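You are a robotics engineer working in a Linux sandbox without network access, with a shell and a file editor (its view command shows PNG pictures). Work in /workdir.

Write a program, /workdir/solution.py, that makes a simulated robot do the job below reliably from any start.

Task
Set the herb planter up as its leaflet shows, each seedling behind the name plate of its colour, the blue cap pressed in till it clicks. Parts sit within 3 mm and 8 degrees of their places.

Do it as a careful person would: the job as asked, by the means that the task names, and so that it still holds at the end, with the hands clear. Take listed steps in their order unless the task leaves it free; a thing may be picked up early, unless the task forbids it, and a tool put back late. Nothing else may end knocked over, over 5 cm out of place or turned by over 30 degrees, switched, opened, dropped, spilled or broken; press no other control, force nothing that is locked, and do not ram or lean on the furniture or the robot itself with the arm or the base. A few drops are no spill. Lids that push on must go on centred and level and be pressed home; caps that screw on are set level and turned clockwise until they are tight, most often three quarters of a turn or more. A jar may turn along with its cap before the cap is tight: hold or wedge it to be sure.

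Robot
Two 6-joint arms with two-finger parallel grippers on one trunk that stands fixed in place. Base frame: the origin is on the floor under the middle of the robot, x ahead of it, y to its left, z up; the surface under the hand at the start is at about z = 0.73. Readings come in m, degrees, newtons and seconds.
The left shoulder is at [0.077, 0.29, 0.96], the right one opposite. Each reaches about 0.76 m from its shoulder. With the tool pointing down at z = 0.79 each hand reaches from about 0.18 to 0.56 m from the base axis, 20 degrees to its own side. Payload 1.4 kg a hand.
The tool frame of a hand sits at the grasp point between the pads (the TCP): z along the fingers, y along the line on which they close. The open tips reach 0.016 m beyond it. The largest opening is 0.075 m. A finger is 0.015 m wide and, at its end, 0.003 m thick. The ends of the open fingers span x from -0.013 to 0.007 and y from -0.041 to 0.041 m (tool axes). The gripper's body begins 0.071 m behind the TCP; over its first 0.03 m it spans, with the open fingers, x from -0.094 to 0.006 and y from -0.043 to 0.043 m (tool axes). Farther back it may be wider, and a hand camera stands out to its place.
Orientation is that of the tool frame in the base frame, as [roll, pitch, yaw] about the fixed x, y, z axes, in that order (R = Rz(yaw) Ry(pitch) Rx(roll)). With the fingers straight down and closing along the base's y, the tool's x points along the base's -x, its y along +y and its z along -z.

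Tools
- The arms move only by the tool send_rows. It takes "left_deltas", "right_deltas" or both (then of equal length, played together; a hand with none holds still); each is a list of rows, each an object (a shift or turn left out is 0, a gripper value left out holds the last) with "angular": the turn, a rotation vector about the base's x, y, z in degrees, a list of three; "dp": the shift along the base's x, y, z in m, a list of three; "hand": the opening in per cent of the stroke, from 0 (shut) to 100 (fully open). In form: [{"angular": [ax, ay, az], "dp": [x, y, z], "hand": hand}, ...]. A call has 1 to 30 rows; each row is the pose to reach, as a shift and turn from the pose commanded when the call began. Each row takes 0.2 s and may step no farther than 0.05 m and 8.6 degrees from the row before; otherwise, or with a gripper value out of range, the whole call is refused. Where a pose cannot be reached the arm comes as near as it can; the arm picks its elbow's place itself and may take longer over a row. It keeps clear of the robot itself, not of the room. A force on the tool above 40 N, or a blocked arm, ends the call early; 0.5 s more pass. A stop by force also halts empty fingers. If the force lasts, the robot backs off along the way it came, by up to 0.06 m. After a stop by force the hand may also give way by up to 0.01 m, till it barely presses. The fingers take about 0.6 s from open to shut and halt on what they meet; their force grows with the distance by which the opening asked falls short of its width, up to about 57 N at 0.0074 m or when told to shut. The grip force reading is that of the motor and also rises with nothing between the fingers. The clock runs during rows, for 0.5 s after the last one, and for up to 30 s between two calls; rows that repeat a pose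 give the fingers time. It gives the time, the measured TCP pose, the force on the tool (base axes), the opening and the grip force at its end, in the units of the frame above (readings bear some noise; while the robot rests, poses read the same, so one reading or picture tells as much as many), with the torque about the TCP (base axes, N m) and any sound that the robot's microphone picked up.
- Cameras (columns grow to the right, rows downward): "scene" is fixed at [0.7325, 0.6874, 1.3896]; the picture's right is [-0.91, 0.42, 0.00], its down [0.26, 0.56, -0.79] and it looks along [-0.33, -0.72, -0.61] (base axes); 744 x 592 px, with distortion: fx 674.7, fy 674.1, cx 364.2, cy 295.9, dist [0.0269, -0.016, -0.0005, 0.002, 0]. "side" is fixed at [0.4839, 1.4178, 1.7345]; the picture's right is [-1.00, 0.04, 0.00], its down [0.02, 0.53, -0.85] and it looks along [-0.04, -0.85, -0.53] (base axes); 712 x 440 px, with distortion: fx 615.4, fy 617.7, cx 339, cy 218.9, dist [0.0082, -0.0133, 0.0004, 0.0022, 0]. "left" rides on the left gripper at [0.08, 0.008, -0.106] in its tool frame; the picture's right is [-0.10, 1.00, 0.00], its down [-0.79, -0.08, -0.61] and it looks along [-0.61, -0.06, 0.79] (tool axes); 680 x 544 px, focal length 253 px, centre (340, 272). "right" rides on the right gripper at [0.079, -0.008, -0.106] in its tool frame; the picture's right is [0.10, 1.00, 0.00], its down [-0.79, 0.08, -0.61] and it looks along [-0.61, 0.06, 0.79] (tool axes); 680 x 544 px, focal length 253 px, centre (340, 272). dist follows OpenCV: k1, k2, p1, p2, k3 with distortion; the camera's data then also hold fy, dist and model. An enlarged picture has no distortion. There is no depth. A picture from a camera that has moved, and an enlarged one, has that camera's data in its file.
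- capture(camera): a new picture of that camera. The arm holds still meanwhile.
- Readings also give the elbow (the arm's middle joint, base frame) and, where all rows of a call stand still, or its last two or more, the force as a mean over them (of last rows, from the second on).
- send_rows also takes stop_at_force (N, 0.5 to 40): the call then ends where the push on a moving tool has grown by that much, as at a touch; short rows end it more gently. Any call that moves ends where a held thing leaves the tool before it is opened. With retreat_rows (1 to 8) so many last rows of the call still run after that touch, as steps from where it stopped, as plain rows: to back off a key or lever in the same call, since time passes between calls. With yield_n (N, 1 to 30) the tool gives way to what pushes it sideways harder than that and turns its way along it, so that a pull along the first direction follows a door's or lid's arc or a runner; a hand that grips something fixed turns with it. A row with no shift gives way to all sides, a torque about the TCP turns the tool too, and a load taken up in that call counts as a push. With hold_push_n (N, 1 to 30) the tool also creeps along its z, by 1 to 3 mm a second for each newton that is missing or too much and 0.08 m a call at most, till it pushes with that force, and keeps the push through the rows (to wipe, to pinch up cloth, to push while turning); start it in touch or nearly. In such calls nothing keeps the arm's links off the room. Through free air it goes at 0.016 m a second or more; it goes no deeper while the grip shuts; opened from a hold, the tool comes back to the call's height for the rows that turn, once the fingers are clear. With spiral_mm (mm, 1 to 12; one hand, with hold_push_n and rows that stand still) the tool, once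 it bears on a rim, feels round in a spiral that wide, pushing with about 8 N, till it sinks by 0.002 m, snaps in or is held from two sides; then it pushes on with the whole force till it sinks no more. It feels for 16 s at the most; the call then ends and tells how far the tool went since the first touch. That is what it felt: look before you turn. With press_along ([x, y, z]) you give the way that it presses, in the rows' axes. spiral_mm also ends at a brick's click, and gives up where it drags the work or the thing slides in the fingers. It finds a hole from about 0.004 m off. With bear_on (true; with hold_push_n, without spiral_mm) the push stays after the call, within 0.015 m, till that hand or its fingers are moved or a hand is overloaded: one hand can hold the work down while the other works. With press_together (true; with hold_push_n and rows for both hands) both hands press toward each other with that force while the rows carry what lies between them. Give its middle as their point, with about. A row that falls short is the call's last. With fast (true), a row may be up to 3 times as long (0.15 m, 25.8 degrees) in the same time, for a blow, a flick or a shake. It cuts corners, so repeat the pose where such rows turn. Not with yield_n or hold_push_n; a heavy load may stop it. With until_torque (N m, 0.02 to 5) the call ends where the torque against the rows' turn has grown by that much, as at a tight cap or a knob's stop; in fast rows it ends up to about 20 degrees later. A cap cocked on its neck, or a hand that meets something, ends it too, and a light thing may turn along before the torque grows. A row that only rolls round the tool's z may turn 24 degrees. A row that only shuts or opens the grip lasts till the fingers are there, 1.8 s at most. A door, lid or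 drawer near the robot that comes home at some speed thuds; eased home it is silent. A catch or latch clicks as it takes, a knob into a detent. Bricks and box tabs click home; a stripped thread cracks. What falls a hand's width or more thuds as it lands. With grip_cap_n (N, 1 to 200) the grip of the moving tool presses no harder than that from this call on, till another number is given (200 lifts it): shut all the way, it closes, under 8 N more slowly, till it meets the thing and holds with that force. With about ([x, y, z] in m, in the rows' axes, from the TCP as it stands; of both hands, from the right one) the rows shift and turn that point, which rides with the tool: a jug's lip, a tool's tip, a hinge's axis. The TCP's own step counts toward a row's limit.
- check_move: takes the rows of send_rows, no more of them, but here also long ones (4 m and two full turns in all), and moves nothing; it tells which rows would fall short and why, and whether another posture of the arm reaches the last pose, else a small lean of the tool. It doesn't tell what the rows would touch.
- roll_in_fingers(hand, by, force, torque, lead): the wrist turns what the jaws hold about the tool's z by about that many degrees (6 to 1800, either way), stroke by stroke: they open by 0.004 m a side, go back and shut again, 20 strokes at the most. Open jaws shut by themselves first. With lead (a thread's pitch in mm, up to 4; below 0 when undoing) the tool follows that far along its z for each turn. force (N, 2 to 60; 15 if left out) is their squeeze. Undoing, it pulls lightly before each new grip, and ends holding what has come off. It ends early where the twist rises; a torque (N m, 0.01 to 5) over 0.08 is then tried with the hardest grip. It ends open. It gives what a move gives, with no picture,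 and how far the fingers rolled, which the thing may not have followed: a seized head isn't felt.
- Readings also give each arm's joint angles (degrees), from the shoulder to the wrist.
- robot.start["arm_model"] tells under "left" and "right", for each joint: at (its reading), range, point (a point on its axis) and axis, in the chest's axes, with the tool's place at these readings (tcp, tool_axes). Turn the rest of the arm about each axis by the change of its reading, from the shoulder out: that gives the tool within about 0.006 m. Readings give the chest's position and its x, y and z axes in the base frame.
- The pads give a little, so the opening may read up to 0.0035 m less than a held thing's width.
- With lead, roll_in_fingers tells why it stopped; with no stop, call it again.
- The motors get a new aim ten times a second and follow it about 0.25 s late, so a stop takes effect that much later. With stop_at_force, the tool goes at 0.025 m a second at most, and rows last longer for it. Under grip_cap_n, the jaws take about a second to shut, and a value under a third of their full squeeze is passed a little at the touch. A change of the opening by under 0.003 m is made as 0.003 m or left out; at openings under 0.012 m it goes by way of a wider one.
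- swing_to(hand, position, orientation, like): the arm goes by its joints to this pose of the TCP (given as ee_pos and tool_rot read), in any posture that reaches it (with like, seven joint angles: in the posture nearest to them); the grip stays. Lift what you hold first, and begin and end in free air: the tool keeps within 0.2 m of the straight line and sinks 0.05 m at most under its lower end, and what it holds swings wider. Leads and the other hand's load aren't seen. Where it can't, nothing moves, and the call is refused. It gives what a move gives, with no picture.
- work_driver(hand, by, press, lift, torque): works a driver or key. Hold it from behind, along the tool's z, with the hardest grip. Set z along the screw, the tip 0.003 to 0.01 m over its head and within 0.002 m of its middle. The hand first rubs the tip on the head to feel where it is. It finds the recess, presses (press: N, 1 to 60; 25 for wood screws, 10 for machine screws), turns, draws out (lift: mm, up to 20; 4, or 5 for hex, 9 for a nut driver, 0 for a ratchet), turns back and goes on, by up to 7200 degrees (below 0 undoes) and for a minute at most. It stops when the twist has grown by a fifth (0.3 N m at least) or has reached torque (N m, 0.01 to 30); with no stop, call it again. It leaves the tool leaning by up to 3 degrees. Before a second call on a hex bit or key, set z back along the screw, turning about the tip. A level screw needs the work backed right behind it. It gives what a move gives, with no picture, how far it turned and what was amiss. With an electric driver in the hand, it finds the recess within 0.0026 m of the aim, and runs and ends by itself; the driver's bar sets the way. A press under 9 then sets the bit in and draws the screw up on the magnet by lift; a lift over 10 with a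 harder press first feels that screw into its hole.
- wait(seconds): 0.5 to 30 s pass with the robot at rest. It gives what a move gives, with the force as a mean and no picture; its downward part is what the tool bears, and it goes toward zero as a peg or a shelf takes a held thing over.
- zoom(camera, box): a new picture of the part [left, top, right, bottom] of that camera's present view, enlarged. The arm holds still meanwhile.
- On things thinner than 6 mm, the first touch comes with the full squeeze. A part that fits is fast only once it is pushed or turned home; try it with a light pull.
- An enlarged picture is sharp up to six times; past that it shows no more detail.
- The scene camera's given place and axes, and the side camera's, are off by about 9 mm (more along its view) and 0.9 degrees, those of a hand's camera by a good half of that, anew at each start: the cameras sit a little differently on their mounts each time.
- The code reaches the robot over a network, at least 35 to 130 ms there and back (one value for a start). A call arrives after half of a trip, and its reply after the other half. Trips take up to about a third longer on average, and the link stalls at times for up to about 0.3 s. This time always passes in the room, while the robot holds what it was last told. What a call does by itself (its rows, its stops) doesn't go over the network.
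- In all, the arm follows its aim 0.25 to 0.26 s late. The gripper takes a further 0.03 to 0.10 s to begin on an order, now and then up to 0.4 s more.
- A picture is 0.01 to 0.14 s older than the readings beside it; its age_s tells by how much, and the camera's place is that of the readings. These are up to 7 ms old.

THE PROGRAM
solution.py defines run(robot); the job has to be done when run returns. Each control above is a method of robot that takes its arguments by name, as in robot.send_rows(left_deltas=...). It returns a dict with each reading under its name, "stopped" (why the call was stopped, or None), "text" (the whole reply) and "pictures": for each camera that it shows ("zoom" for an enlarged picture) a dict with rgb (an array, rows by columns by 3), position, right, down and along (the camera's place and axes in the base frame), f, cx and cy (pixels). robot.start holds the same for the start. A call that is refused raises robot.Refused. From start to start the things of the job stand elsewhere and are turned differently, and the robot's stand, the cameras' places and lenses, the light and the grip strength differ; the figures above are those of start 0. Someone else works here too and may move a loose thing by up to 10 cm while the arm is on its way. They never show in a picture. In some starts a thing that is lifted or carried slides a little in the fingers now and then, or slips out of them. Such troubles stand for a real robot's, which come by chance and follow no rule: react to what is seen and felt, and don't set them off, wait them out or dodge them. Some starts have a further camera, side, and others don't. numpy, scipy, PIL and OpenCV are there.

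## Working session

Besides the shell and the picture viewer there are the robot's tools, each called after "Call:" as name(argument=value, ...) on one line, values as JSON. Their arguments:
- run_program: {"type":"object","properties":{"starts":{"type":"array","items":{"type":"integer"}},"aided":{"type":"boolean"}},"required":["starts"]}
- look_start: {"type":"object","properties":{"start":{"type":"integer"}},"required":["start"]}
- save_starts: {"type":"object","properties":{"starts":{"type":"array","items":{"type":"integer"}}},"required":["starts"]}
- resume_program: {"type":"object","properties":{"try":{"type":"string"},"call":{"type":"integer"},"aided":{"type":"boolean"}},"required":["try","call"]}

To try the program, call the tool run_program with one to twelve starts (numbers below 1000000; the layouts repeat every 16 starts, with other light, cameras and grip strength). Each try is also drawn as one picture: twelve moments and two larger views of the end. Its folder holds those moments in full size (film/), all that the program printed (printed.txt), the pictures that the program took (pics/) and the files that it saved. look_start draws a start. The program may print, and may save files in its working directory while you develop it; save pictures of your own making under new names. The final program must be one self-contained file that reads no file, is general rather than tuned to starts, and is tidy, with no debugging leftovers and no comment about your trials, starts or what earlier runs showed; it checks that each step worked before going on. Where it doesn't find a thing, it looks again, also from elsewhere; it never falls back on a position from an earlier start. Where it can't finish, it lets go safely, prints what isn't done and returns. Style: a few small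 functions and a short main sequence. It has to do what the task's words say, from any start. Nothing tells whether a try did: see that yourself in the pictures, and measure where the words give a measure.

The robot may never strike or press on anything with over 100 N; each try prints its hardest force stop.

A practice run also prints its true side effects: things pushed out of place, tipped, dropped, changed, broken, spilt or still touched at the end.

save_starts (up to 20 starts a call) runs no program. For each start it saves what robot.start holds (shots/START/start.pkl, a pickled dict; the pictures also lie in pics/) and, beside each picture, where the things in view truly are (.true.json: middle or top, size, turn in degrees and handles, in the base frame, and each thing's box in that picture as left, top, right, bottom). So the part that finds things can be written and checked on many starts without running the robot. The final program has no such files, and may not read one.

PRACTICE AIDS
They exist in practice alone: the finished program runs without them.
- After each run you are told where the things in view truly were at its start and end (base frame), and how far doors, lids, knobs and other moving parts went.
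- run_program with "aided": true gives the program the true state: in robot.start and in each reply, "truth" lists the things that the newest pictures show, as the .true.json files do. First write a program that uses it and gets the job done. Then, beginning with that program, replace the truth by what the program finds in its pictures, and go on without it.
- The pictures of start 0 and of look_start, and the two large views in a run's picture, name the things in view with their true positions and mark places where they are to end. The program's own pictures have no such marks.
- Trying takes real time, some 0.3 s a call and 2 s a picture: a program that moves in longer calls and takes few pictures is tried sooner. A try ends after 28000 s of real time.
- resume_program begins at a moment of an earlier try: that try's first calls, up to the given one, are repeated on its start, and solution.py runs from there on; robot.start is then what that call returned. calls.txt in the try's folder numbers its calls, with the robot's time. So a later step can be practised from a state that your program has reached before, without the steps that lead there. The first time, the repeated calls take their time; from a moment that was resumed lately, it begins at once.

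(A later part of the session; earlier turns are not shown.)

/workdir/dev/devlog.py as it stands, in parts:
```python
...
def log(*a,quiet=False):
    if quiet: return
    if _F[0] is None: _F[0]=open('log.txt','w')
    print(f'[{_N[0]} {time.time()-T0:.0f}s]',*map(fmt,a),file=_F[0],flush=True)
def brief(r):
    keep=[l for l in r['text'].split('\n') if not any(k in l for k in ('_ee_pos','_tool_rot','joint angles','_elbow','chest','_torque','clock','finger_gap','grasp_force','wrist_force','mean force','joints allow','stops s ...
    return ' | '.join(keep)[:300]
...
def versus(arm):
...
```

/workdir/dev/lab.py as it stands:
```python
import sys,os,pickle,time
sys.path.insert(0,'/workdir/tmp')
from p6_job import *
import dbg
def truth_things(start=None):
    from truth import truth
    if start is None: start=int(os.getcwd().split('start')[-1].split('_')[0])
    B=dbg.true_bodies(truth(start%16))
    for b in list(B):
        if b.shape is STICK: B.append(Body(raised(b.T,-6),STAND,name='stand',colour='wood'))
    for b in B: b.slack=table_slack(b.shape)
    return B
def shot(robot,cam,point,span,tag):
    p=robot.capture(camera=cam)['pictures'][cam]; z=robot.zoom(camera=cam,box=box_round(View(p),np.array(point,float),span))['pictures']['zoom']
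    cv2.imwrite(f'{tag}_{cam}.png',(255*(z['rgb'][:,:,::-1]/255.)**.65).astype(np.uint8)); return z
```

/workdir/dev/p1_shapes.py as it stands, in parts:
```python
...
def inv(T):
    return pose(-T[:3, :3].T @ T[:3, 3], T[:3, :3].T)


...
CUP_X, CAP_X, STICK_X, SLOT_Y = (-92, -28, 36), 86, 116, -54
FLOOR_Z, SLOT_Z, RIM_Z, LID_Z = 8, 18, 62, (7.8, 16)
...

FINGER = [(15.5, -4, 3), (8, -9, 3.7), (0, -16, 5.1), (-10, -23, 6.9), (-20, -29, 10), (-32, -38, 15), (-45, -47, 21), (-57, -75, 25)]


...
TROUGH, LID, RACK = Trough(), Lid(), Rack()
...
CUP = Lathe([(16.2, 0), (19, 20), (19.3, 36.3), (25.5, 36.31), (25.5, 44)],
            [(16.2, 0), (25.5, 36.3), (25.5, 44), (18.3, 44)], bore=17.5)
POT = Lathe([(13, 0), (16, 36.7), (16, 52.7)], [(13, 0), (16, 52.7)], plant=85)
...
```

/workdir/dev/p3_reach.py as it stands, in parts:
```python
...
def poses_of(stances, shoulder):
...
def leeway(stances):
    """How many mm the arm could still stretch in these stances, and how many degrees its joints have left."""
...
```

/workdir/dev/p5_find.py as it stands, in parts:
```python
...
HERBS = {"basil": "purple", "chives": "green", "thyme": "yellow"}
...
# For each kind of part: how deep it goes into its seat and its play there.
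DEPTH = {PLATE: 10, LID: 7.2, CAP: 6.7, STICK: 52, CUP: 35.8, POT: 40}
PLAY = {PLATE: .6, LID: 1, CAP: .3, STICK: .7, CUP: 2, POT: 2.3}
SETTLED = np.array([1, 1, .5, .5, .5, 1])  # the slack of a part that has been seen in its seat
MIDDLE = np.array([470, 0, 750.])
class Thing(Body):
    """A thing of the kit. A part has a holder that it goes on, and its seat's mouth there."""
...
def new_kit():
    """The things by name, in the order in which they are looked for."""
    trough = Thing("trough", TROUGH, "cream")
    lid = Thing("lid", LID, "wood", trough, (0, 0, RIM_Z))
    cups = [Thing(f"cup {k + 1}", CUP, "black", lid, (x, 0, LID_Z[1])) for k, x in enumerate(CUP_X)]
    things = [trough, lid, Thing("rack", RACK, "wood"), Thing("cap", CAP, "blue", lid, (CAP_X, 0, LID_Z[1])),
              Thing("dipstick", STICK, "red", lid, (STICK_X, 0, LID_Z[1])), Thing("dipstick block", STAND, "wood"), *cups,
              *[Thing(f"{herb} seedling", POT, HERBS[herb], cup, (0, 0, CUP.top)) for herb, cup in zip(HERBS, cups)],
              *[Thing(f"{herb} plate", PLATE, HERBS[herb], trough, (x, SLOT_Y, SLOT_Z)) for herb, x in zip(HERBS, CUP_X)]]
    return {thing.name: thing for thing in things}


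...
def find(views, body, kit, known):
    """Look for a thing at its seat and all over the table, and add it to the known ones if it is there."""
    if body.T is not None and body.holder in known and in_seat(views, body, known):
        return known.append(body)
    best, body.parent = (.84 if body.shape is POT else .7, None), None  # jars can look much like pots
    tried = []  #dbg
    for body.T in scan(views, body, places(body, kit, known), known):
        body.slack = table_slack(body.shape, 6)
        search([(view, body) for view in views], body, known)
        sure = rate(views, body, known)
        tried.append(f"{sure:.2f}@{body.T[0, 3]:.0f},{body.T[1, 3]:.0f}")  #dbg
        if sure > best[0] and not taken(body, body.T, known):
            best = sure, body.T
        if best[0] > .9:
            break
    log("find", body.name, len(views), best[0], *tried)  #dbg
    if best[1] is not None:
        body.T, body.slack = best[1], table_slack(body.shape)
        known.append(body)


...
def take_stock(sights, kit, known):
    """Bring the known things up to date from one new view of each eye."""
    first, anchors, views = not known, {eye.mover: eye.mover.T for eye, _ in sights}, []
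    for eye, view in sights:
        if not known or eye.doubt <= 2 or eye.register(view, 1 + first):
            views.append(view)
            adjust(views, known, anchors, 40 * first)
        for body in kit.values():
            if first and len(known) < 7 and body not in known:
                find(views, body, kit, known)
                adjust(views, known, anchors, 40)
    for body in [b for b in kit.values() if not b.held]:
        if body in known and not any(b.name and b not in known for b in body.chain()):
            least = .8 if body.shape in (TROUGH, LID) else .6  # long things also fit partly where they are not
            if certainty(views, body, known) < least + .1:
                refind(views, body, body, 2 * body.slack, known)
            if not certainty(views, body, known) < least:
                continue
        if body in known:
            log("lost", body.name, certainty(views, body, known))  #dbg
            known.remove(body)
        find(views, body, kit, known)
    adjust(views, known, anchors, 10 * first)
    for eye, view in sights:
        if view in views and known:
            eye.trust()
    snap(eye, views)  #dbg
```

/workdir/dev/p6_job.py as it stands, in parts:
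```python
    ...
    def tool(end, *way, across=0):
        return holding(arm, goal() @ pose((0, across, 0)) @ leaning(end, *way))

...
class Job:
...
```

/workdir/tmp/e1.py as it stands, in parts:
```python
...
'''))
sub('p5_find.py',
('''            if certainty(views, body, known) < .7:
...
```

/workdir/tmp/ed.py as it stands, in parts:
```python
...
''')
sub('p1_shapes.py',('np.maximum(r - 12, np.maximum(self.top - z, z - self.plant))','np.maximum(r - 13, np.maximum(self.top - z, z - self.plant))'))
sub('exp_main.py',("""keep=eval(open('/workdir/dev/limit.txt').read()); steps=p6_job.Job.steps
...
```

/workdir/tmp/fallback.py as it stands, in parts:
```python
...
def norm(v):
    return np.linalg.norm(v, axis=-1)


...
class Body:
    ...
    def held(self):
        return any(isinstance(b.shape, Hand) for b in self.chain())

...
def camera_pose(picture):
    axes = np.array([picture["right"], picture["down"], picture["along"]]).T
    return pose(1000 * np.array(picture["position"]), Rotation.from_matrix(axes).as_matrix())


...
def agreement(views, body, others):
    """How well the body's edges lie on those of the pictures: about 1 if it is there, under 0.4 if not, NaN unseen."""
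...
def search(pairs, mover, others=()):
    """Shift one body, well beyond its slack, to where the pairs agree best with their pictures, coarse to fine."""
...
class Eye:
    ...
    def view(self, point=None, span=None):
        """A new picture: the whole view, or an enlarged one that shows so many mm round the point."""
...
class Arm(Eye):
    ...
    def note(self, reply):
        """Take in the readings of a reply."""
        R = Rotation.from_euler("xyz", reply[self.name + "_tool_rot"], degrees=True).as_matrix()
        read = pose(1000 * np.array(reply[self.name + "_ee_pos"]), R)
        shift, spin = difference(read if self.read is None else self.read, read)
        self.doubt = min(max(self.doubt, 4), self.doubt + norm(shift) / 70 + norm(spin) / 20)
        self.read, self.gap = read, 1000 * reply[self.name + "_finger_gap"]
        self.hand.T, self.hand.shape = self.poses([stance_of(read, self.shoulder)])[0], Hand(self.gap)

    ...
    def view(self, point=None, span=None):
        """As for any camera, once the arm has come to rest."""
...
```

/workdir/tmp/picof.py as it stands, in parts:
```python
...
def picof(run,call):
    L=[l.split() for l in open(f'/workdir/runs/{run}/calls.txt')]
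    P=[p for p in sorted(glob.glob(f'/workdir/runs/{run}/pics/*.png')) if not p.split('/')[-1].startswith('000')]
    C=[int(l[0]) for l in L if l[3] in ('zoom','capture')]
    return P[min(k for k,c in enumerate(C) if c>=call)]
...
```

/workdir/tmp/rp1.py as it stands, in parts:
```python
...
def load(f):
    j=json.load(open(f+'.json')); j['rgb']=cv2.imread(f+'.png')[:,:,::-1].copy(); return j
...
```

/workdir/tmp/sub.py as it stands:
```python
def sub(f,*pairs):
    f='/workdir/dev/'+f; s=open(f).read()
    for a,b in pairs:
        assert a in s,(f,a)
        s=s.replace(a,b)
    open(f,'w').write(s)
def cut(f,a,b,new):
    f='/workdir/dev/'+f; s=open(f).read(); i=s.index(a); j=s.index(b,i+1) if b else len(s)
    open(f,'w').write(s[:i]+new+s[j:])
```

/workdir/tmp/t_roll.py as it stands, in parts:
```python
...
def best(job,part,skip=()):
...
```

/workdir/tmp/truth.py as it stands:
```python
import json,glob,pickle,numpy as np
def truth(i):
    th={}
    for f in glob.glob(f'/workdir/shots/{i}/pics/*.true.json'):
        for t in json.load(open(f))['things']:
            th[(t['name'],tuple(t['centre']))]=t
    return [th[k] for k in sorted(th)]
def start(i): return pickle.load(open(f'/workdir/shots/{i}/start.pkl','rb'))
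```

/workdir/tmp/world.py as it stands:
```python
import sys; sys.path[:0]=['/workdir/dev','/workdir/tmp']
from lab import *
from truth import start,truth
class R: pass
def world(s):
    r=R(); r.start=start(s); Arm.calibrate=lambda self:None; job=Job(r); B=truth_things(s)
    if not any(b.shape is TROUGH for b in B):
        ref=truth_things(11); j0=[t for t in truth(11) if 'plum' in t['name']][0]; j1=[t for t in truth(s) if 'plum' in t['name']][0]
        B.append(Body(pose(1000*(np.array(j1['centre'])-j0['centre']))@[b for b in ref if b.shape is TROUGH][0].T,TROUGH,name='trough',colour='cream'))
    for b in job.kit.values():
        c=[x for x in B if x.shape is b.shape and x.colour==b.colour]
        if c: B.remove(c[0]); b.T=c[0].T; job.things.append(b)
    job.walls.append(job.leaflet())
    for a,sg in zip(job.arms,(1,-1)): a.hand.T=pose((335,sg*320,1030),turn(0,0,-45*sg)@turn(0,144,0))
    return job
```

```bash
cd /workdir/tmp; cat > t_vs.py <<'E'
import pickle,numpy as np,glob,sys
np.set_printoptions(suppress=True,precision=2,linewidth=200)
rows={}
for d in sorted(sum([glob.glob(f'/workdir/runs/{r}_*') for r in sys.argv[1:]],[])):
  try: f=open(d+'/versus.pkl','rb')
  except OSError: continue
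  while True:
    try: n,arm,held,W,out=pickle.load(f)
    except EOFError: break
    if held and held in out and 'lid' in out and out['lid'][1][2]>790:
        e=lambda k: out[k][0]-out[k][1]
        ref=e('lid')
        if 'cap' in out and held!='cap': ref=(ref+e('cap'))/2
        z=W[:2,2]/np.linalg.norm(W[:2,2]) if np.linalg.norm(W[:2,2])>.2 else -W[:2,0]/np.linalg.norm(W[:2,0]); x=e(held)-ref
        rows.setdefault((held.split()[-1] if 'seed' in held else held.split()[0],arm),[]).append([*x,x[:2]@z,x[1]*z[0]-x[0]*z[1],out[held][2]])
        if 'seed' in held:
            c='cup '+str(['basil','chives','thyme'].index(held.split()[0])+1)
            if c in out: x=e(c)-ref; rows.setdefault(('cup under',arm),[]).append([*x,x[:2]@z,x[1]*z[0]-x[0]*z[1],0])
for k,v in sorted(rows.items()): print(k,len(v),np.mean(v,0),np.std(v,0))
E
python3 t_vs.py 044; cat t_det.py | head -60
```

```text
('cap', 'left') 2 [-0.06 -0.05 -3.98 -0.08 -0.03  0.5 ] [0.07 0.31 0.07 0.17 0.26 0.5 ]
('cap', 'right') 14 [ 0.02  0.3  -3.6   0.16  0.25  0.29] [0.42 0.31 0.33 0.28 0.44 0.45]
('cup', 'left') 36 [ 0.16  0.06 -1.64 -0.02  0.13  0.56] [0.39 0.43 0.32 0.47 0.37 0.55]
('cup', 'right') 2 [ 0.12 -0.63 -1.62 -0.38 -0.51  1.  ] [0.09 0.02 0.03 0.05 0.08 0.  ]
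('cup under', 'left') 6 [ 0.08 -0.06 -1.82  0.1  -0.02  0.  ] [0.46 0.07 0.06 0.4  0.25 0.  ]
('cup under', 'right') 24 [ 0.13  0.09 -1.95  0.18 -0.01  0.  ] [0.31 0.48 0.1  0.43 0.37 0.  ]
('dipstick', 'left') 3 [ 0.57  0.01 -1.85  0.47  0.33  0.67] [0.21 0.2  0.28 0.19 0.22 0.47]
('dipstick', 'right') 11 [ 0.38  0.1  -1.98  0.32  0.07  0.64] [0.4  0.24 0.32 0.38 0.35 1.15]
('lid', 'left') 6 [-0.48  0.52  1.85 -0.32  0.04  0.5 ] [0.17 0.59 0.08 0.77 0.42 0.5 ]
('lid', 'right') 11 [-0.02  0.29  1.73  0.24  0.21  0.45] [0.22 0.25 0.14 0.25 0.16 0.5 ]
('seedling', 'left') 6 [-0.41 -0.38 -0.62 -0.23 -0.51  0.5 ] [0.12 0.32 0.47 0.16 0.3  0.5 ]
('seedling', 'right') 24 [ 0.25  0.2  -0.81  0.31 -0.01  0.71] [0.41 0.41 0.38 0.5  0.31 0.45]
import sys,pickle,time,os; sys.path[:0]=['/workdir/dev','/workdir/tmp']
from lab import *
os.chdir('/workdir/tmp/'+sys.argv.pop(1))
class E: pass
for s in map(int,sys.argv[1:]):
    L=pickle.load(open(f'/workdir/runs/014_start{s}/log.pkl','rb')); sights=[]; hands=[]; t=time.time(); log('start',s)
    for w,z in zip(L[::2],L[1::2]):
        e=E(); e.name=w['cam']
        if 'hand' in w: e.mover=Body(w['hand'],Hand(75),slack=6*HAND_SLACK); e.camera=Body(w['mount'],parent=e.mover); hands.append(e.mover)
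        else: e.mover=e.camera=Body(camera_pose(w['pic']),slack=(6,6,9,.6,.6,.6))
        sights.append((e,View(z['pic'],e.camera,(),View(w['pic']).white)))
    for e,v in sights: v.hiders=hands
    kit={n:Body(None,sh,name=n,colour=c) for n,sh,c in KIT}; known=[]
    views=take_stock(sights,kit,known); B=truth_things(s); errs=[]
    for b in known:
        c=[x for x in B if x.shape is b.shape and x.colour==b.colour]
        if c: x=min(c,key=lambda x:norm((x.T-b.T)[:2,3])); errs.append(np.r_[(b.T-x.T)[:2,3],0 if isinstance(b.shape,Lathe) else (angles(inv(x.T)@b.T)[2]+(h:=45 if b.shape is STAND else 90 if b.shape in(PLATE,RACK) else 180))%(2*h)-h])
    errs=np.array(errs); m=np.median(errs,0); sure=[certainty(views,b,known) or 0 for b in known]
    print(s,f'{time.time()-t:.0f}s views {len(views)}/{len(sights)}','missing',[n for n,b in kit.items() if b not in known],'bias',m,'max dev',np.abs(errs-m).max(0),'least sure',known[np.argmin(sure)].name,round(min(sure),2),flush=True)
    cv2.imwrite(f'd{s}.jpg',np.vstack([np.hstack([cv2.resize(dbg.draw(v,known),(700,540)) for v in r]) for r in (views[:2],views[-2:])]))
```

```bash
cd /workdir/tmp; cat > t_desc.py <<'E'
import sys,glob,re; sys.path.insert(0,'/workdir/dev')
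from p3_reach import *
np.set_printoptions(suppress=True,precision=2,linewidth=200)
rows=[]
for f in sorted(sum([glob.glob(f'/workdir/runs/{r}_*/log.txt') for r in sys.argv[1:]],[])):
    picks=[]
    for l in open(f):
        m=re.search(r'\] (\S+ ?\S*) (left|right) (final|rest).*?\[([^\]]*)\] \[',l)
        if m: st=np.array(m[4].split(),float); picks=[]; side=m[2]
        m=re.search(r'\] pick \d (\S+) \[([^\]]*)\] \[([^\]]*)\]',l)
        if m:
            picks.append((np.array(m[2].split(),float),np.array(m[3].split(),float),float(m[1])))
            if len(picks)==2 and abs(picks[1][0][2])<5 and picks[1][2]>.8:
                A,B=poses_of(np.array([st+picks[0][1],st+picks[1][1]]),np.zeros(3)); d=(B-A)[:3,3]; b=np.radians(st[0]); dz=picks[0][0][2]-picks[1][0][2]
                rows.append([int(f.split('start')[-1].split('/')[0])%16,side=='left',(d[0]*np.cos(b)+d[1]*np.sin(b))*40/dz,(-d[0]*np.sin(b)+d[1]*np.cos(b))*40/dz,d[2]*40/dz,*picks[0][1],st[1],st[3]])
R=np.array(rows); print(len(R),R[:,2:5].mean(0),R[:,2:5].std(0))
for side in (0,1):
  for k in range(16):
    r=R[(R[:,0]==k)&(R[:,1]==side)]
    if len(r)>4: print(side,k,len(r),r[:,2:5].mean(0),r[:,2:5].std(0),r[:,5:11].mean(0))
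X=np.c_[np.ones(len(R)),R[:,5:11],(R[:,11]-450)/100,(R[:,12]-160)/20]
for c in (2,3):
    w=np.linalg.lstsq(X,R[:,c],rcond=None)[0]; print(w,np.std(R[:,c]-X@w))
E
python3 t_desc.py 028 033 036 041 043 044
```

```text
334 [0.07 0.15 0.11] [0.45 0.7  0.44]
0 0 12 [ 0.35 -0.47 -0.24] [0.38 0.51 0.67] [-0.22  1.37 -5.96  1.62  0.49 -1.14]
0 1 5 [-0.12 -0.2   0.16] [0.3  0.6  0.38] [ 1.44 -5.56  0.16 -1.96  2.26 -0.5 ]
0 2 6 [ 0.68 -0.11  0.01] [0.43 0.29 0.33] [ 2.75  1.03 -2.25 -1.18  3.57  0.27]
0 3 11 [ 0.24 -0.35  0.47] [0.25 0.36 0.49] [ 1.   -3.29 -1.21 -1.34  2.23 -0.57]
0 4 16 [ 0.17 -0.16  0.18] [0.47 0.53 0.35] [-0.97 -1.41 -1.89 -0.18 -2.96 -0.74]
0 5 17 [-0.32 -0.24  0.31] [0.94 0.67 0.5 ] [  0.65 -12.96   3.46  -3.29   0.27   2.64]
0 6 12 [ 0.28 -0.21 -0.13] [0.3  0.47 0.5 ] [ 0.9  -1.63 -1.02 -2.02  1.68  2.67]
0 7 15 [ 0.31 -0.25  0.35] [0.37 0.48 0.34] [ 1.33 -4.3  -0.46 -2.92  1.67  0.38]
0 8 13 [0.12 0.14 0.17] [0.44 0.41 0.32] [ 0.82 -6.34 -0.18 -2.78 -0.22 -2.42]
0 12 6 [ 0.39 -0.01  0.24] [0.31 0.69 0.27] [ 0.28 -7.73  0.13 -2.53  0.02  3.13]
0 13 18 [ 0.16 -0.42 -0.  ] [0.24 0.51 0.48] [ 0.56  1.12 -3.63  0.19 -0.96 -3.87]
0 14 5 [0.17 0.06 0.22] [0.43 0.24 0.4 ] [ 0.08  5.2  -5.2   2.   -0.52 -3.26]
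0 15 14 [ 0.16 -0.32 -0.06] [0.34 0.67 0.55] [ 0.3   2.52 -4.26  1.09  1.17 -0.06]
1 0 12 [-0.2   0.61  0.21] [0.29 0.51 0.31] [ 0.82  1.49 -3.97  1.    1.73  3.62]
1 1 9 [-0.1   0.89  0.07] [0.35 0.63 0.32] [ 0.34  5.44 -6.83  2.94 -1.83  3.03]
1 2 6 [-0.04 -0.03  0.12] [0.29 0.46 0.55] [ 0.43  1.93 -3.47  1.68 -0.25  6.03]
1 3 23 [0.01 0.76 0.28] [0.26 0.75 0.28] [ 0.84 -2.86 -1.02 -0.93  2.26  0.81]
1 4 7 [-0.23  0.49 -0.09] [0.16 0.46 0.18] [ 0.91  0.93 -3.09  1.34  0.66 -1.1 ]
1 5 8 [ 0.17  0.17 -0.29] [0.24 0.36 0.22] [ 2.11  1.98 -3.66  2.42  2.65  0.66]
1 6 11 [-0.09  0.46  0.07] [0.34 0.45 0.24] [-0.62  1.07 -1.82 -0.95 -1.64  1.05]
1 7 10 [ 0.22  0.27 -0.19] [0.21 0.38 0.27] [ 0.7   2.64 -2.48  0.66  0.43 -0.19]
1 9 9 [-0.02  0.2   0.31] [0.38 0.45 0.24] [-1.56 -2.91 -0.91 -1.68 -3.44 -0.07]
1 10 13 [-0.07  0.8   0.2 ] [0.27 0.63 0.22] [ 0.78 -3.28 -2.3   0.29  1.79  2.07]
1 11 8 [0.2  0.26 0.05] [0.73 0.59 0.52] [-0.11  5.48 -2.99  2.34 -1.59  0.65]
1 12 14 [-0.23  0.42  0.13] [0.33 0.42 0.29] [ 1.34  1.89 -4.76  2.1   1.08  1.11]
1 13 18 [ 0.23  0.27 -0.09] [0.35 0.52 0.35] [ 1.48  5.03 -6.56  3.99 -0.02 -5.18]
1 14 6 [-0.21  1.08  0.18] [0.33 1.18 0.61] [ 1.18 -2.1  -3.98  0.9   1.37  0.35]
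1 15 17 [-0.08  0.54  0.16] [0.26 0.61 0.47] [-0.14 -1.63 -2.2  -0.45 -0.81  0.24]
[ 0.07 -0.04  0.01 -0.01 -0.06  0.03 -0.04 -0.09 -0.03] 0.42619384007040095
[ 0.04 -0.05 -0.02 -0.05  0.06  0.01  0.06  0.   -0.03] 0.6621753117219871
```

```bash
cd /workdir; head -30 runs/044_start184/calls.txt | cut -c1-200; ls runs/044_start184/pics | head -30 | tr '\n' ' '; cat runs/044_start184/pics/017_zoom.json; ls runs | wc -l; cat tmp/findstat.py
```

```text
1 1.4 s send_rows
2 1.5 s zoom
3 2.9 s send_rows
4 3.0 s zoom
5 4.6 s send_rows
6 4.7 s zoom
7 6.1 s send_rows
8 6.2 s zoom
9 9.3 s send_rows
10 12.3 s send_rows
11 12.4 s zoom
12 12.5 s zoom
13 13.6 s wait
14 14.7 s wait
15 14.8 s zoom
16 15.9 s wait
17 17.0 s wait
18 17.1 s zoom
19 34.2 s zoom
20 34.3 s zoom
21 34.4 s zoom
22 34.5 s zoom
23 37.3 s zoom
24 37.4 s zoom
25 37.5 s zoom
26 37.6 s zoom
27 40.3 s zoom
28 40.4 s zoom
29 40.5 s zoom
30 40.6 s zoom
000_left.json 000_left.png 000_right.json 000_right.png 000_scene.json 000_scene.png 000_side.json 000_side.png 002_zoom.json 002_zoom.png 004_zoom.json 004_zoom.png 006_zoom.json 006_zoom.png 009_zoom.json 009_zoom.png 013_zoom.json 013_zoom.png 014_zoom.json 014_zoom.png 017_zoom.json 017_zoom.png 020_zoom.json 020_zoom.png 021_zoom.json 021_zoom.png 023_zoom.json 023_zoom.png 024_zoom.json 024_zoom.png {"position": [0.2479, 0.4153, 1.0693], "right": [0.7558, 0.6531, 0.0465], "down": [0.156, -0.2486, 0.9559], "along": [0.636, -0.7153, -0.2898], "f": 425.9, "cx": 433.9, "cy": 408.6, "age_s": 0.053}129
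import glob,re,sys,collections,numpy as np
best=collections.defaultdict(list); second=collections.defaultdict(list)
for f in sorted(glob.glob('runs/02[5-9]_*/log.txt')+glob.glob('runs/03*/log.txt')):
    for l in open(f):
        m=re.match(r'\[(\d+) .*?\] find (.*?) (\d) ([\d.]+) (.*)',l)
        if not m: continue
        n=m[2].split()[-1] if not m[2].startswith('cup') else 'cup'; s=float(m[4])
        if s>.7:
            best[n].append(s)
            if s<.86: print(f[5:-8],l.strip()[:110])
for n in best: print(n,len(best[n]),np.percentile(best[n],[0,10,50]).round(2))
```

```bash
cd /workdir/tmp; cat > t_stock.py <<'E'
import sys,glob,json; sys.path[:0]=['/workdir/dev','/workdir/tmp']
from lab import *
from truth import start
from PIL import Image
import devlog
os.chdir('/workdir/tmp/'+sys.argv.pop(1))
def load(p):
    d=json.load(open(p[:-4]+'.json')); d['rgb']=np.array(Image.open(p).convert('RGB')); return d
class R:
    Refused=KeyError
    def __init__(self,d,s):
        self.start=dict(start(s%16)); old=self.start['pictures']; self.mount={h:inv(dbg.tool(self.start,h))@camera_pose(old[h]) for h in ('left','right')}
        self.start['pictures']={n:load(f'{d}/pics/000_{n}.png') for n in ('scene','side','left','right') if os.path.exists(f'{d}/pics/000_{n}.png')}
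        self.files=[f for f in sorted(glob.glob(d+'/pics/*.png')) if '/000_' not in f]; self.gap={'left':.075,'right':.075}
        self.cam={h:self.start['pictures'][h] for h in self.gap}; self.start.update(self.reply())
    def reply(self):
        r={'stopped':None,'text':''}
        for h in self.gap:
            T=camera_pose(self.cam[h])@inv(self.mount[h]); r[h+'_ee_pos']=T[:3,3]/1000; r[h+'_tool_rot']=Rotation.from_matrix(T[:3,:3]).as_euler('xyz',degrees=True); r[h+'_finger_gap']=self.gap[h]
        return r
    def send_rows(self,**k):
        h='left' if 'left_deltas' in k else 'right'; self.gap[h]=k[h+'_deltas'][-1]['hand']*.00075; return self.reply()
    def wait(self,seconds): return self.reply()
    def zoom(self,camera,box): return {'pictures':{'zoom':load(self.files.pop(0))}}
seen=set()
for d in sorted(sum([glob.glob(f'/workdir/runs/{r}') for r in sys.argv[1:]],[]))[::-1]:
    s=int(d.split('start')[-1].split('_')[0])
    if s in seen: continue
    seen.add(s); t=time.time(); log('=====',d); r=R(d,s); job=Job(r)
    for h,f in zip(('left','right'),r.files[len(job.eyes)-2:]): r.cam[h]=load(f)
    for a in job.arms: a.note(r.reply()); a.still=True
    sights=[(e,e.view(MIDDLE,850)) for e in job.eyes]; take_stock(sights,job.kit,job.things)
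    B=truth_things(s); bad=[]
    for b in job.things:
        c=[x for x in B if x.shape is b.shape and x.colour==b.colour]
        if c:
            e=min(norm((x.T-b.T)[:2,3]) for x in c)
            if e>12: bad.append(f'{b.name} {e:.0f}')
    views=[v for _,v in sights]; tr=job.kit['trough']
    print(s,s%16,f'{time.time()-t:.0f}s','missing',[n for n,b in job.kit.items() if b not in job.things],'bad',bad,np.array([100*agreement([v],tr,job.things) for v in views]).round() if tr in job.things else '',flush=True)
E
cat > e.py <<'E'
from sub import *
sub('p5_find.py',
('''            if first and len(known) < 7 and body not in known:
''','''            if first and len(known) < 6 and body not in known and body.shape is not TROUGH:  # too faint for one view
'''))
sub('p1_shapes.py',
('''FINGER = [(15.5, -4, 3), (8, -9, 3.7), (0, -16, 5.1), (-10, -23, 6.9), (-20, -29, 10), (-32, -38, 15), (-45, -47, 21), (-57, -75, 25)]
''','''# A finger's sections: where along the tool, how far back it reaches and how thick it is.
FINGER = [(15.5, -4, 3), (8, -11, 3.7), (0, -19, 5.1), (-10, -30, 6.9), (-20, -41, 10), (-32, -54, 15), (-45, -67, 21),
          (-57, -80, 25)]
'''))
sub('p5_find.py',
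('''              *[Thing(f"{herb} seedling", POT, HERBS[herb], cup, (0, 0, CUP.top)) for herb, cup in zip(HERBS, cups)],
''','''              *[Thing(f"{herb} seedling", POT, HERBS[herb], lid, (x, 0, LID_Z[1])) for herb, x in zip(HERBS, CUP_X)],
'''),
('''CUP: 35.8, POT: 40}''','''CUP: 35.8, POT: 31.8}'''))
E
python3 e.py; grep -n "DEPTH" ../dev/p*.py | cut -c1-170; (python3 t_stock.py a '04[2-4]_*' > r1.txt 2>&1 &) ; python3 t_stock.py b '03[3-9]_*' '041_*' > r2.txt 2>&1; sleep 20; cat r1.txt r2.txt
```

```text
../dev/p5_find.py:8:DEPTH = {PLATE: 10, LID: 7.2, CAP: 6.7, STICK: 52, CUP: 35.8, POT: 31.8}
../dev/p5_find.py:19:        self.holder, self.seat, self.troubles = holder, holder and raised(pose(mouth), -DEPTH[shape]), 0
../dev/p6_job.py:142:    depth = DEPTH[arm.held.shape]
../dev/p6_job.py:194:        hover(arm, lambda: raised(goal(), DEPTH[part.shape] + 5 if final else 12), holder, bodies, 1.5 if final else 4)
../dev/p6_job.py:265:            return [(trough.world @ pose((0, 0, RIM_Z - DEPTH[LID]), turn(0, 0, side * spin)), trough)
191 15 33s missing [] bad [] [135. 137. 154. 135.]
188 12 34s missing [] bad [] [143. 143. 151. 152.]
184 8 34s missing [] bad [] [129. 138. 127. 134.]
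183 7 35s missing [] bad [] [124. 131. 134. 134.]
182 6 35s missing [] bad [] [137. 131. 152. 128.]
180 4 32s missing [] bad [] [136. 142. 135. 142.]
187 11 35s missing [] bad [] [148. 147. 141. 159.]
186 10 35s missing [] bad [] [140. 131. 145. 155.]
185 9 35s missing [] bad [] [142. 157. 146. 149.]
179 3 32s missing [] bad [] [150. 133. 152. 140.]
177 1 33s missing [] bad [] [132. 133. 146. 144.]
170 10 33s missing [] bad [] [132. 134. 147. 146.]
165 5 34s missing [] bad [] [141. 141. 146. 141.]
152 8 33s missing [] bad [] [124. 140. 127. 133.]
143 15 35s missing [] bad [] [139. 135. 142. 126.]
141 13 39s missing [] bad [] [144. 134. 152. 140.]
129 1 32s missing [] bad [] [141. 151. 141. 149.]
174 14 35s missing [] bad [] [138. 127. 138. 154.]
172 12 36s missing [] bad [] [141. 137. 131. 138.]
167 7 35s missing [] bad [] [137. 126. 136. 137.]
164 4 35s missing [] bad [] [143. 130. 139. 141.]
157 13 34s missing [] bad [] [140. 138. 151. 130.]
Traceback (most recent call last):
  File "/workdir/tmp/t_stock.py", line 29, in <module>
    seen.add(s); t=time.time(); log('=====',d); r=R(d,s); job=Job(r)
                                                  ~^^^^^
  File "/workdir/tmp/t_stock.py", line 15, in __init__
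    self.cam={h:self.start['pictures'][h] for h in self.gap}; self.start.update(self.reply())
                ~~~~~~~~~~~~~~~~~~~~~~^^^
KeyError: 'left'
```

```bash
cd /workdir/tmp; cat > e.py <<'E'
from sub import *
sub('p5_find.py',
('''POT, HERBS[herb], lid, (x, 0, LID_Z[1])) for herb, x in zip(HERBS, CUP_X)],
''','''POT, HERBS[herb], lid, (x, 0, CUP_RIM_Z)) for herb, x in zip(HERBS, CUP_X)],
'''),
('''CUP: 35.8, POT: 31.8}''','''CUP: 35.8, POT: 40}'''),
('''SETTLED = np''','''CUP_RIM_Z = LID_Z[1] + CUP.top - DEPTH[CUP]
SETTLED = np'''),
('''    best, body.parent = (.84 if body.shape is POT else .7, None), None  # jars can look much like pots
''','''    least = {POT: .84, TROUGH: .95}.get(body.shape, .7)  # jars can look much like pots, the leaflet's foot like a trough
    best, body.parent = (least, None), None
'''),
('''        if best[0] > .9:
''','''        if best[0] > max(.9, least + .1):
'''))
E
python3 e.py; cat r1.txt | tail -3; for d in ../runs/*; do [ -f $d/pics/000_scene.png ] && [ ! -f $d/pics/000_side.png ] && echo -n "$(basename $d) "; done; echo; for s in $(ls ../shots); do ls ../shots/$s/pics | grep -c side.png; done | tr '\n' ' '; grep -h "find trough" ../runs/0[34]*/log.txt | grep -v "^\[0 " | cut -c1-100 | head; (python3 t_plan5.py a 0 1 2 3 4 5 6 7 > r1.txt &) ; python3 t_plan5.py b 8 9 10 11 12 13 14 15 > r2.txt; sleep 10; cat r1.txt r2.txt
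```

```text
179 3 32s missing [] bad [] [150. 133. 152. 140.]
177 1 33s missing [] bad [] [132. 133. 146. 144.]
176 0 33s missing [] bad [] [134. 138. 146. 142.]

1 1 1 1 1 1 1 1 1 1 1 1 1 1 1 1 [38 420s] refind trough 0.17 0.23 [ 4.3 10.7 -0.  -0.   0.   0.9]
[38 439s] find trough 4 1.48 0.80@628,-21 0.89@641,-31 1.48@656,-14
[30 341s] refind trough 0.19 0.22 [ 0.5 12.6  0.  -0.  -0.   1.4]
[30 360s] find trough 4 1.48 1.48@666,-42
[1 69s] refind trough 0.88 0.91 [-0.   0.4 -0.  -0.   0.  -0.6]
[2 76s] refind trough 0.89 0.79 [ 3.8  2.5  0.   0.  -0.  -2.7]
[3 82s] refind trough 0.89 0.80 [ 0.8  2.9 -0.   0.   0.  -1.7]
[4 88s] refind trough 0.90 0.80 [ 4.3  3.4  0.  -0.  -0.  -2. ]
[6 102s] refind trough 0.89 0.78 [ 4.2  3.2  0.  -0.  -0.  -1.9]
[7 109s] refind trough 0.89 0.79 [ 4.3  2.8  0.  -0.  -0.  -2.4]
0 l r l | r | r | r | l l l(708 w51 d6 p120 s19 z18) | r l r | 9s
1 l l l | ll | r | r | l l l | r r r | 12s
2 l r l | r | r | r | l l l(714 w51 d6 p120 s16 z18) | r r l | 8s
3 l l l | l | r | l | l l l | r r r(731 w32 d6 p116 s9 z15) | 5s
4 r r r | l | r | r | l l l | r r r | 4s
5 r r r | l | r | r | r l l | r r r[c10,0](753 w26 d6 p105 s2 z11) | 4s
6 l r l | r | r | r | r l l(730 w51 d6 p116 s10 z10) | r l r | 5s
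7 l r l | rr | r | r | l l l | r r r | 9s
178 2 41s missing [] bad [] [148. 140. 140. 139.]
8 r r r | l | r | r | l l r | r r r | 6s
9 l l l | l | r | l | l l l | r l r | 6s
10 l l l | ll | r | l | l l l | r r r(712 w32 d9 p121 s13 z26) | 16s
11 l l l | l | r | l | l l l | r r r(709 w32 d9 p120 s19 z22) | 6s
12 l l l | l | r | l | l l l | r r l | 4s
13 l r l | rr | r | r | l l l(742 w51 d3 p114 s5 z4) | l r r | 11s
14 l l l | ll | r | l | l l l | r r r(717 w32 d9 p120 s9 z26) | 9s
15 r l l | r | r | r | l l l[c7,1](746 w51 d0 p114 s3 z4) | l r r | 6s
```

```bash
cd /workdir/tmp; sed -n 267,329p p6_lasso.py; cat t_noose.py
```

```text
    def free_spots(self, reach, *gone):
        """Places on the table, among the things, with room for a cup or a seedling. The roomiest come first."""
        hull = cv2.convexHull(np.float32([b.world[:2, 3] for b in self.things]))
        spots = np.array([p for p in grid(range(230, 760, 20), range(-350, 351, 20), [TABLE])
                          if cv2.pointPolygonTest(hull, tuple(p[:2]), True) > -10 and distance(p, self.arms) < reach])
        room = clearances(spots[:, None] + grid([0], [0], (10, 40)), [b for b in self.things if b not in gone], 90)[:, 1:].min(1)
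        return [spots[k] for k in np.argsort(-room) if room[k] > 48]

    def rests(self, part):
        """Free poses where the part may be put down for a new grip, each with what it then lies on."""
        trough, found = self.kit["trough"], []
        if part.shape is LID:
            return [(trough.world @ pose((0, 0, RIM_Z - DEPTH[LID]), turn(0, 0, spin)), trough)
                    for spin in (0, 180, 60, 90, 120, 240, 270, 300)]
        for spot in self.free_spots(620, part) * (part.shape not in (PLATE, STICK)):
            if all(norm(T[:3, 3] - spot) > 70 for T, _ in found):
                found.append((pose(spot), None))
        return found[:8]

    def pick_cost(self, part, T):
        """How awkward it will be to take the part from the pose T when its turn comes."""
        seats = {}
        for earlier, holder, seat in itertools.takewhile(lambda step: step[0] is not part, self.steps()):
            seats[earlier] = Body(seat, earlier.shape, seats.get(holder, holder))
        return grip_costs(part, T, self.arms, [seats.get(b, b) for b in self.bodies()], GRIPS[part.shape])[0].min()

    def in_reach(self, pot):
        return pot in self.things and (distance(pot.world[:3, 3], self.arms) < 690 or self.pick_cost(pot, pot.world) < 9.5)

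    def noose(self, pot):
        """A seat for the lid with its end hole round a far seedling, a pull that brings this in reach, and the grips' costs."""
        def costs_at(*poses):
            return np.array([grip_costs(lid, T, self.arms, self.bodies(), GRIPS[LID])[0] for T in poses])

        lid, here = self.kit["lid"], pot.world[:3, 3]
        poses = np.array([pose(here, turn(0, 0, spin)) @ pose((-CUP_X[0], 0, 4)) for spin in range(0, 360, 12)])
        spots = [(self.pick_cost(pot, pose(spot)) + norm(spot - here) / 50, spot)
                 for spot in self.free_spots(710, pot, lid) if norm(spot - here) < 200]
        resting = costs_at(*[T for T, _ in self.rests(lid)]).min(0)
        for _, spot in sorted([entry for entry in spots if entry[0] < 11], key=lambda entry: entry[0]):
            way = np.array([pose(s * (spot - here)) for s in np.linspace(0, 1, 9)])
            swept = np.hstack([puts(shift @ poses, LID.skin) for shift in way])
            clear = poses[clearances(swept, [b for b in self.bodies() if b not in (lid, pot)])[:, 1:].min(1) > 12]
            costs = [resting + costs_at(*way[::4] @ T).sum(0) for T in clear]
            best = min(range(len(clear)), key=lambda k: costs[k].min(), default=None)
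            if best is not None and costs[best].min() < 30:
                return inv(pot.world) @ clear[best], spot - here, costs[best]
        raise Trouble(f"the {pot.name} cannot be drawn nearer")

    def take_up(self, part, holder, seat, onward=0):
        """Pick the part up for the move to its seat, or to a rest from where it can be taken there."""
        goal, rests = facing(holder.world @ seat, part, part.world), self.rests(part)
        move = next_move(part, goal, [T for T, _ in rests], self.arms, self.bodies(), onward)
        if not move:
            raise Trouble(f"the {part.name} is out of reach")
        arm, grip, G, stop, G_end = move
        log(part.name, arm.name, "final" if stop is goal else "rest", "width", grip.width, "depth", grip.depth, arm.stance(part.world @ G), arm.stance(stop @ G_end))  #dbg
        on = holder if stop is goal else next(b for T, b in rests if T is stop)
        self.plan = arm, (inv(on.world) if on else np.eye(4)) @ stop @ G_end @ inv(G), on, stop is goal
        self.park(self.arms[arm is self.arms[0]])
        grasp(arm, part, grip, G, self.bodies(arm))
        arm.move(raised(arm.hand.T, 45))

from world import *
import os; os.chdir('/workdir/tmp/a')
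for s in map(int,sys.argv[1:]):
    job=world(s)
    for h in HERBS:
        pot=job.kit[h+' seedling']; d=distance(pot.world[:3,3],job.arms)
        if d>660:
            t0=time.time(); c=job.pick_cost(pot,pot.world); print(s,h,round(d),'cost',round(c,1),end=' ')
            if not job.in_reach(pot):
                r=job.noose(pot)
                if r:
                    seat,pull,costs=r; lid=job.kit['lid']; T=pot.world@seat; print('pull',pull.round(),'to',(pot.world[:3,3]+pull).round(),'spin',angles(T)[2].round(),'cost',costs.min().round(1),'pick',job.pick_cost(pot,pose(pull)@pot.world).round(1),end=' ')
                    rests=job.rests(lid); m=next_move(lid,T,[T for T,_ in rests],job.arms,job.bodies(),costs)
                    if m: print(m[0].name,m[2][:3,3].round(),m[3] is T,m[0].stance(m[3]@m[4]).round(),leeway(m[0].stance(m[3]@m[4])),end=' ')
            print(f'{time.time()-t0:.0f}s')
                
    im=np.full((900,900,3),255,np.uint8); px=lambda P: np.int32(np.c_[450-P[:,1]*1.2,1100-P[:,0]*1.2])
    def dots(P,c):
        for p in px(P): cv2.circle(im,tuple(map(int,p)),1,c,-1)
    for b in job.things: dots(put(b.world,b.shape.edges(np.array([0,0,1000.]))[:,:3]),(0,0,0))
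    pot=job.kit["chives seedling"]
    if r:
        seat,pull,costs=r; T=pot.world@seat
        for sh,c in ((0,(0,0,255)),(1,(0,150,255))): dots(put(pose(sh*pull)@T,LID.lines[:,:3]),c)
        pot.T=pose(pull)@pot.T
        for p,h,seat in job.steps()[:10]: p.T=h.world@seat
        m=next_move(pot,job.kit['cup 2'].world@job.steps()[10][2],[T for T,_ in job.rests(pot)],job.arms,job.bodies()); print(m[0].name,m[0].stance(pot.world@m[2]).round())
        dots(put(pot.world@m[2],Hand(56).skin),(255,0,0)); dots(put(pot.world,POT.skin),(0,180,0))
    cv2.imwrite(f'/workdir/tmp/m{s}.png',im[100:800,100:850])
```

```bash
cd /workdir/tmp; cat > t_rad.py <<'E'
import sys,glob,re; sys.path.insert(0,'/workdir/dev')
from p3_reach import *
rows={}
for f in sorted(sum([glob.glob(f'/workdir/runs/{r}_*/log.txt') for r in sys.argv[1:]],[])):
    picks=[]
    for l in open(f):
        m=re.search(r'\] (\S+ ?\S*) (left|right) (final|rest).*?\[([^\]]*)\] \[',l)
        if m: st=np.array(m[4].split(),float); picks=[]; side=m[2]
        m=re.search(r'\] pick \d (\S+) \[([^\]]*)\] \[([^\]]*)\]',l)
        if m:
            picks.append(np.array(m[3].split(),float))
            if len(picks)==2 and float(m[1])>.8: rows.setdefault((side,int(f.split('start')[-1].split('/')[0])%16),[]).append((leeway(st)[0],picks[1][1],picks[1][3]))
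for k,v in sorted(rows.items()):
    v=np.array(v); s=''
    for lo,hi in ((-50,15),(15,35),(35,70),(70,120),(120,200),(200,400)):
        q=v[(v[:,0]>=lo)&(v[:,0]<hi)]; s+=f'{np.median(q[:,1]):7.1f}({len(q):2d})' if len(q) else ' '*11
    print(k[0][0],f'{k[1]:2d}',s,f' pitch {np.median(v[:,2]):.1f}')
E
python3 t_rad.py 028 030 033 034 035 036 039 040 041 043 044
```

```text
l  0     3.3( 1)    2.4( 2)    2.3( 3)    1.2( 4)   -0.7( 2)             pitch 0.9
l  1                6.5( 1)    6.3( 5)               5.7( 8)    3.0( 1)  pitch 3.0
l  2     4.1( 1)               2.0( 3)   -1.7( 1)    0.6( 1)             pitch 1.7
l  3    -1.4( 1)   -1.1( 8)   -2.5( 6)   -2.5(10)   -3.7( 4)   -4.0( 4)  pitch -1.0
l  4                           2.6( 2)               2.6( 1)   -0.3( 4)  pitch 1.5
l  5                           4.2( 2)    1.5( 1)    1.5( 1)    0.5( 6)  pitch 2.3
l  6     0.2( 2)    1.0( 1)    2.1( 4)   -1.8( 2)    1.3( 2)             pitch -0.8
l  7                           1.8( 3)    3.1( 3)    3.9( 2)    3.1( 2)  pitch 0.6
l  8    -9.0( 1)                                    -8.5( 1)             pitch -2.3
l  9                          -1.9( 4)              -4.0( 3)   -4.5( 2)  pitch -1.8
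l 10               -0.7( 3)   -1.2( 8)   -3.1( 2)   -3.0( 9)   -2.3( 4)  pitch 0.2
l 11                4.1( 1)    7.8( 2)               5.8( 2)    5.2( 3)  pitch 2.4
l 12                3.1( 1)    3.6( 2)    0.9( 3)   -0.3( 6)    0.9( 3)  pitch 2.2
l 13     4.8( 1)    6.7( 4)    8.8( 4)    7.4( 7)    3.8( 6)             pitch 3.8
l 14               -2.8( 1)   -1.0( 3)              -2.2( 2)   -4.0( 1)  pitch 0.8
l 15    -0.5( 3)   -1.6( 2)   -2.8( 4)   -1.6(16)                        pitch -0.4
r  0                1.4( 1)    1.7( 3)               2.7( 2)    0.8( 6)  pitch 1.6
r  1               -7.2( 2)   -3.9( 1)              -4.5( 2)             pitch -1.9
r  2                4.3( 1)    0.5( 1)    5.7( 1)              -0.3( 3)  pitch -1.1
r  3    -3.4( 5)   -4.2( 2)   -2.8( 2)              -2.0( 6)   -2.7( 1)  pitch -1.2
r  4     0.2( 1)   -1.5( 3)    0.2( 2)   -1.1( 3)   -1.8( 7)   -6.0( 1)  pitch -0.1
r  5   -25.1( 5)  -13.0(10)  -11.6( 2)   -8.1( 5)   -8.6( 9)             pitch -3.4
r  6                           0.1( 5)   -2.8( 1)   -0.2( 4)   -1.3( 2)  pitch -1.9
r  7    -8.6( 2)    1.6( 1)   -3.9( 5)              -4.2( 9)             pitch -3.0
r  8               -6.2( 2)   -1.6( 4)   -5.7( 3)   -6.1( 5)   -9.7( 2)  pitch -3.0
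r  9               -9.1( 1)   -7.4( 1)              -7.4( 1)             pitch -2.9
r 10    -2.2( 3)   -2.5( 1)   -1.6( 2)   -0.3( 2)                        pitch -0.2
r 11                2.9( 1)    3.0( 1)    3.4( 1)    3.7( 1)             pitch 1.0
r 12                          -8.2( 4)              -5.7( 2)             pitch -2.7
r 13                3.1( 3)    2.6( 7)               2.7( 3)   -0.9( 8)  pitch 0.2
r 14                5.9( 1)    6.2( 2)    3.1( 1)    4.8( 1)             pitch 1.7
r 15                3.3( 1)    2.7(13)               3.3( 3)    2.8( 5)  pitch 1.2
```

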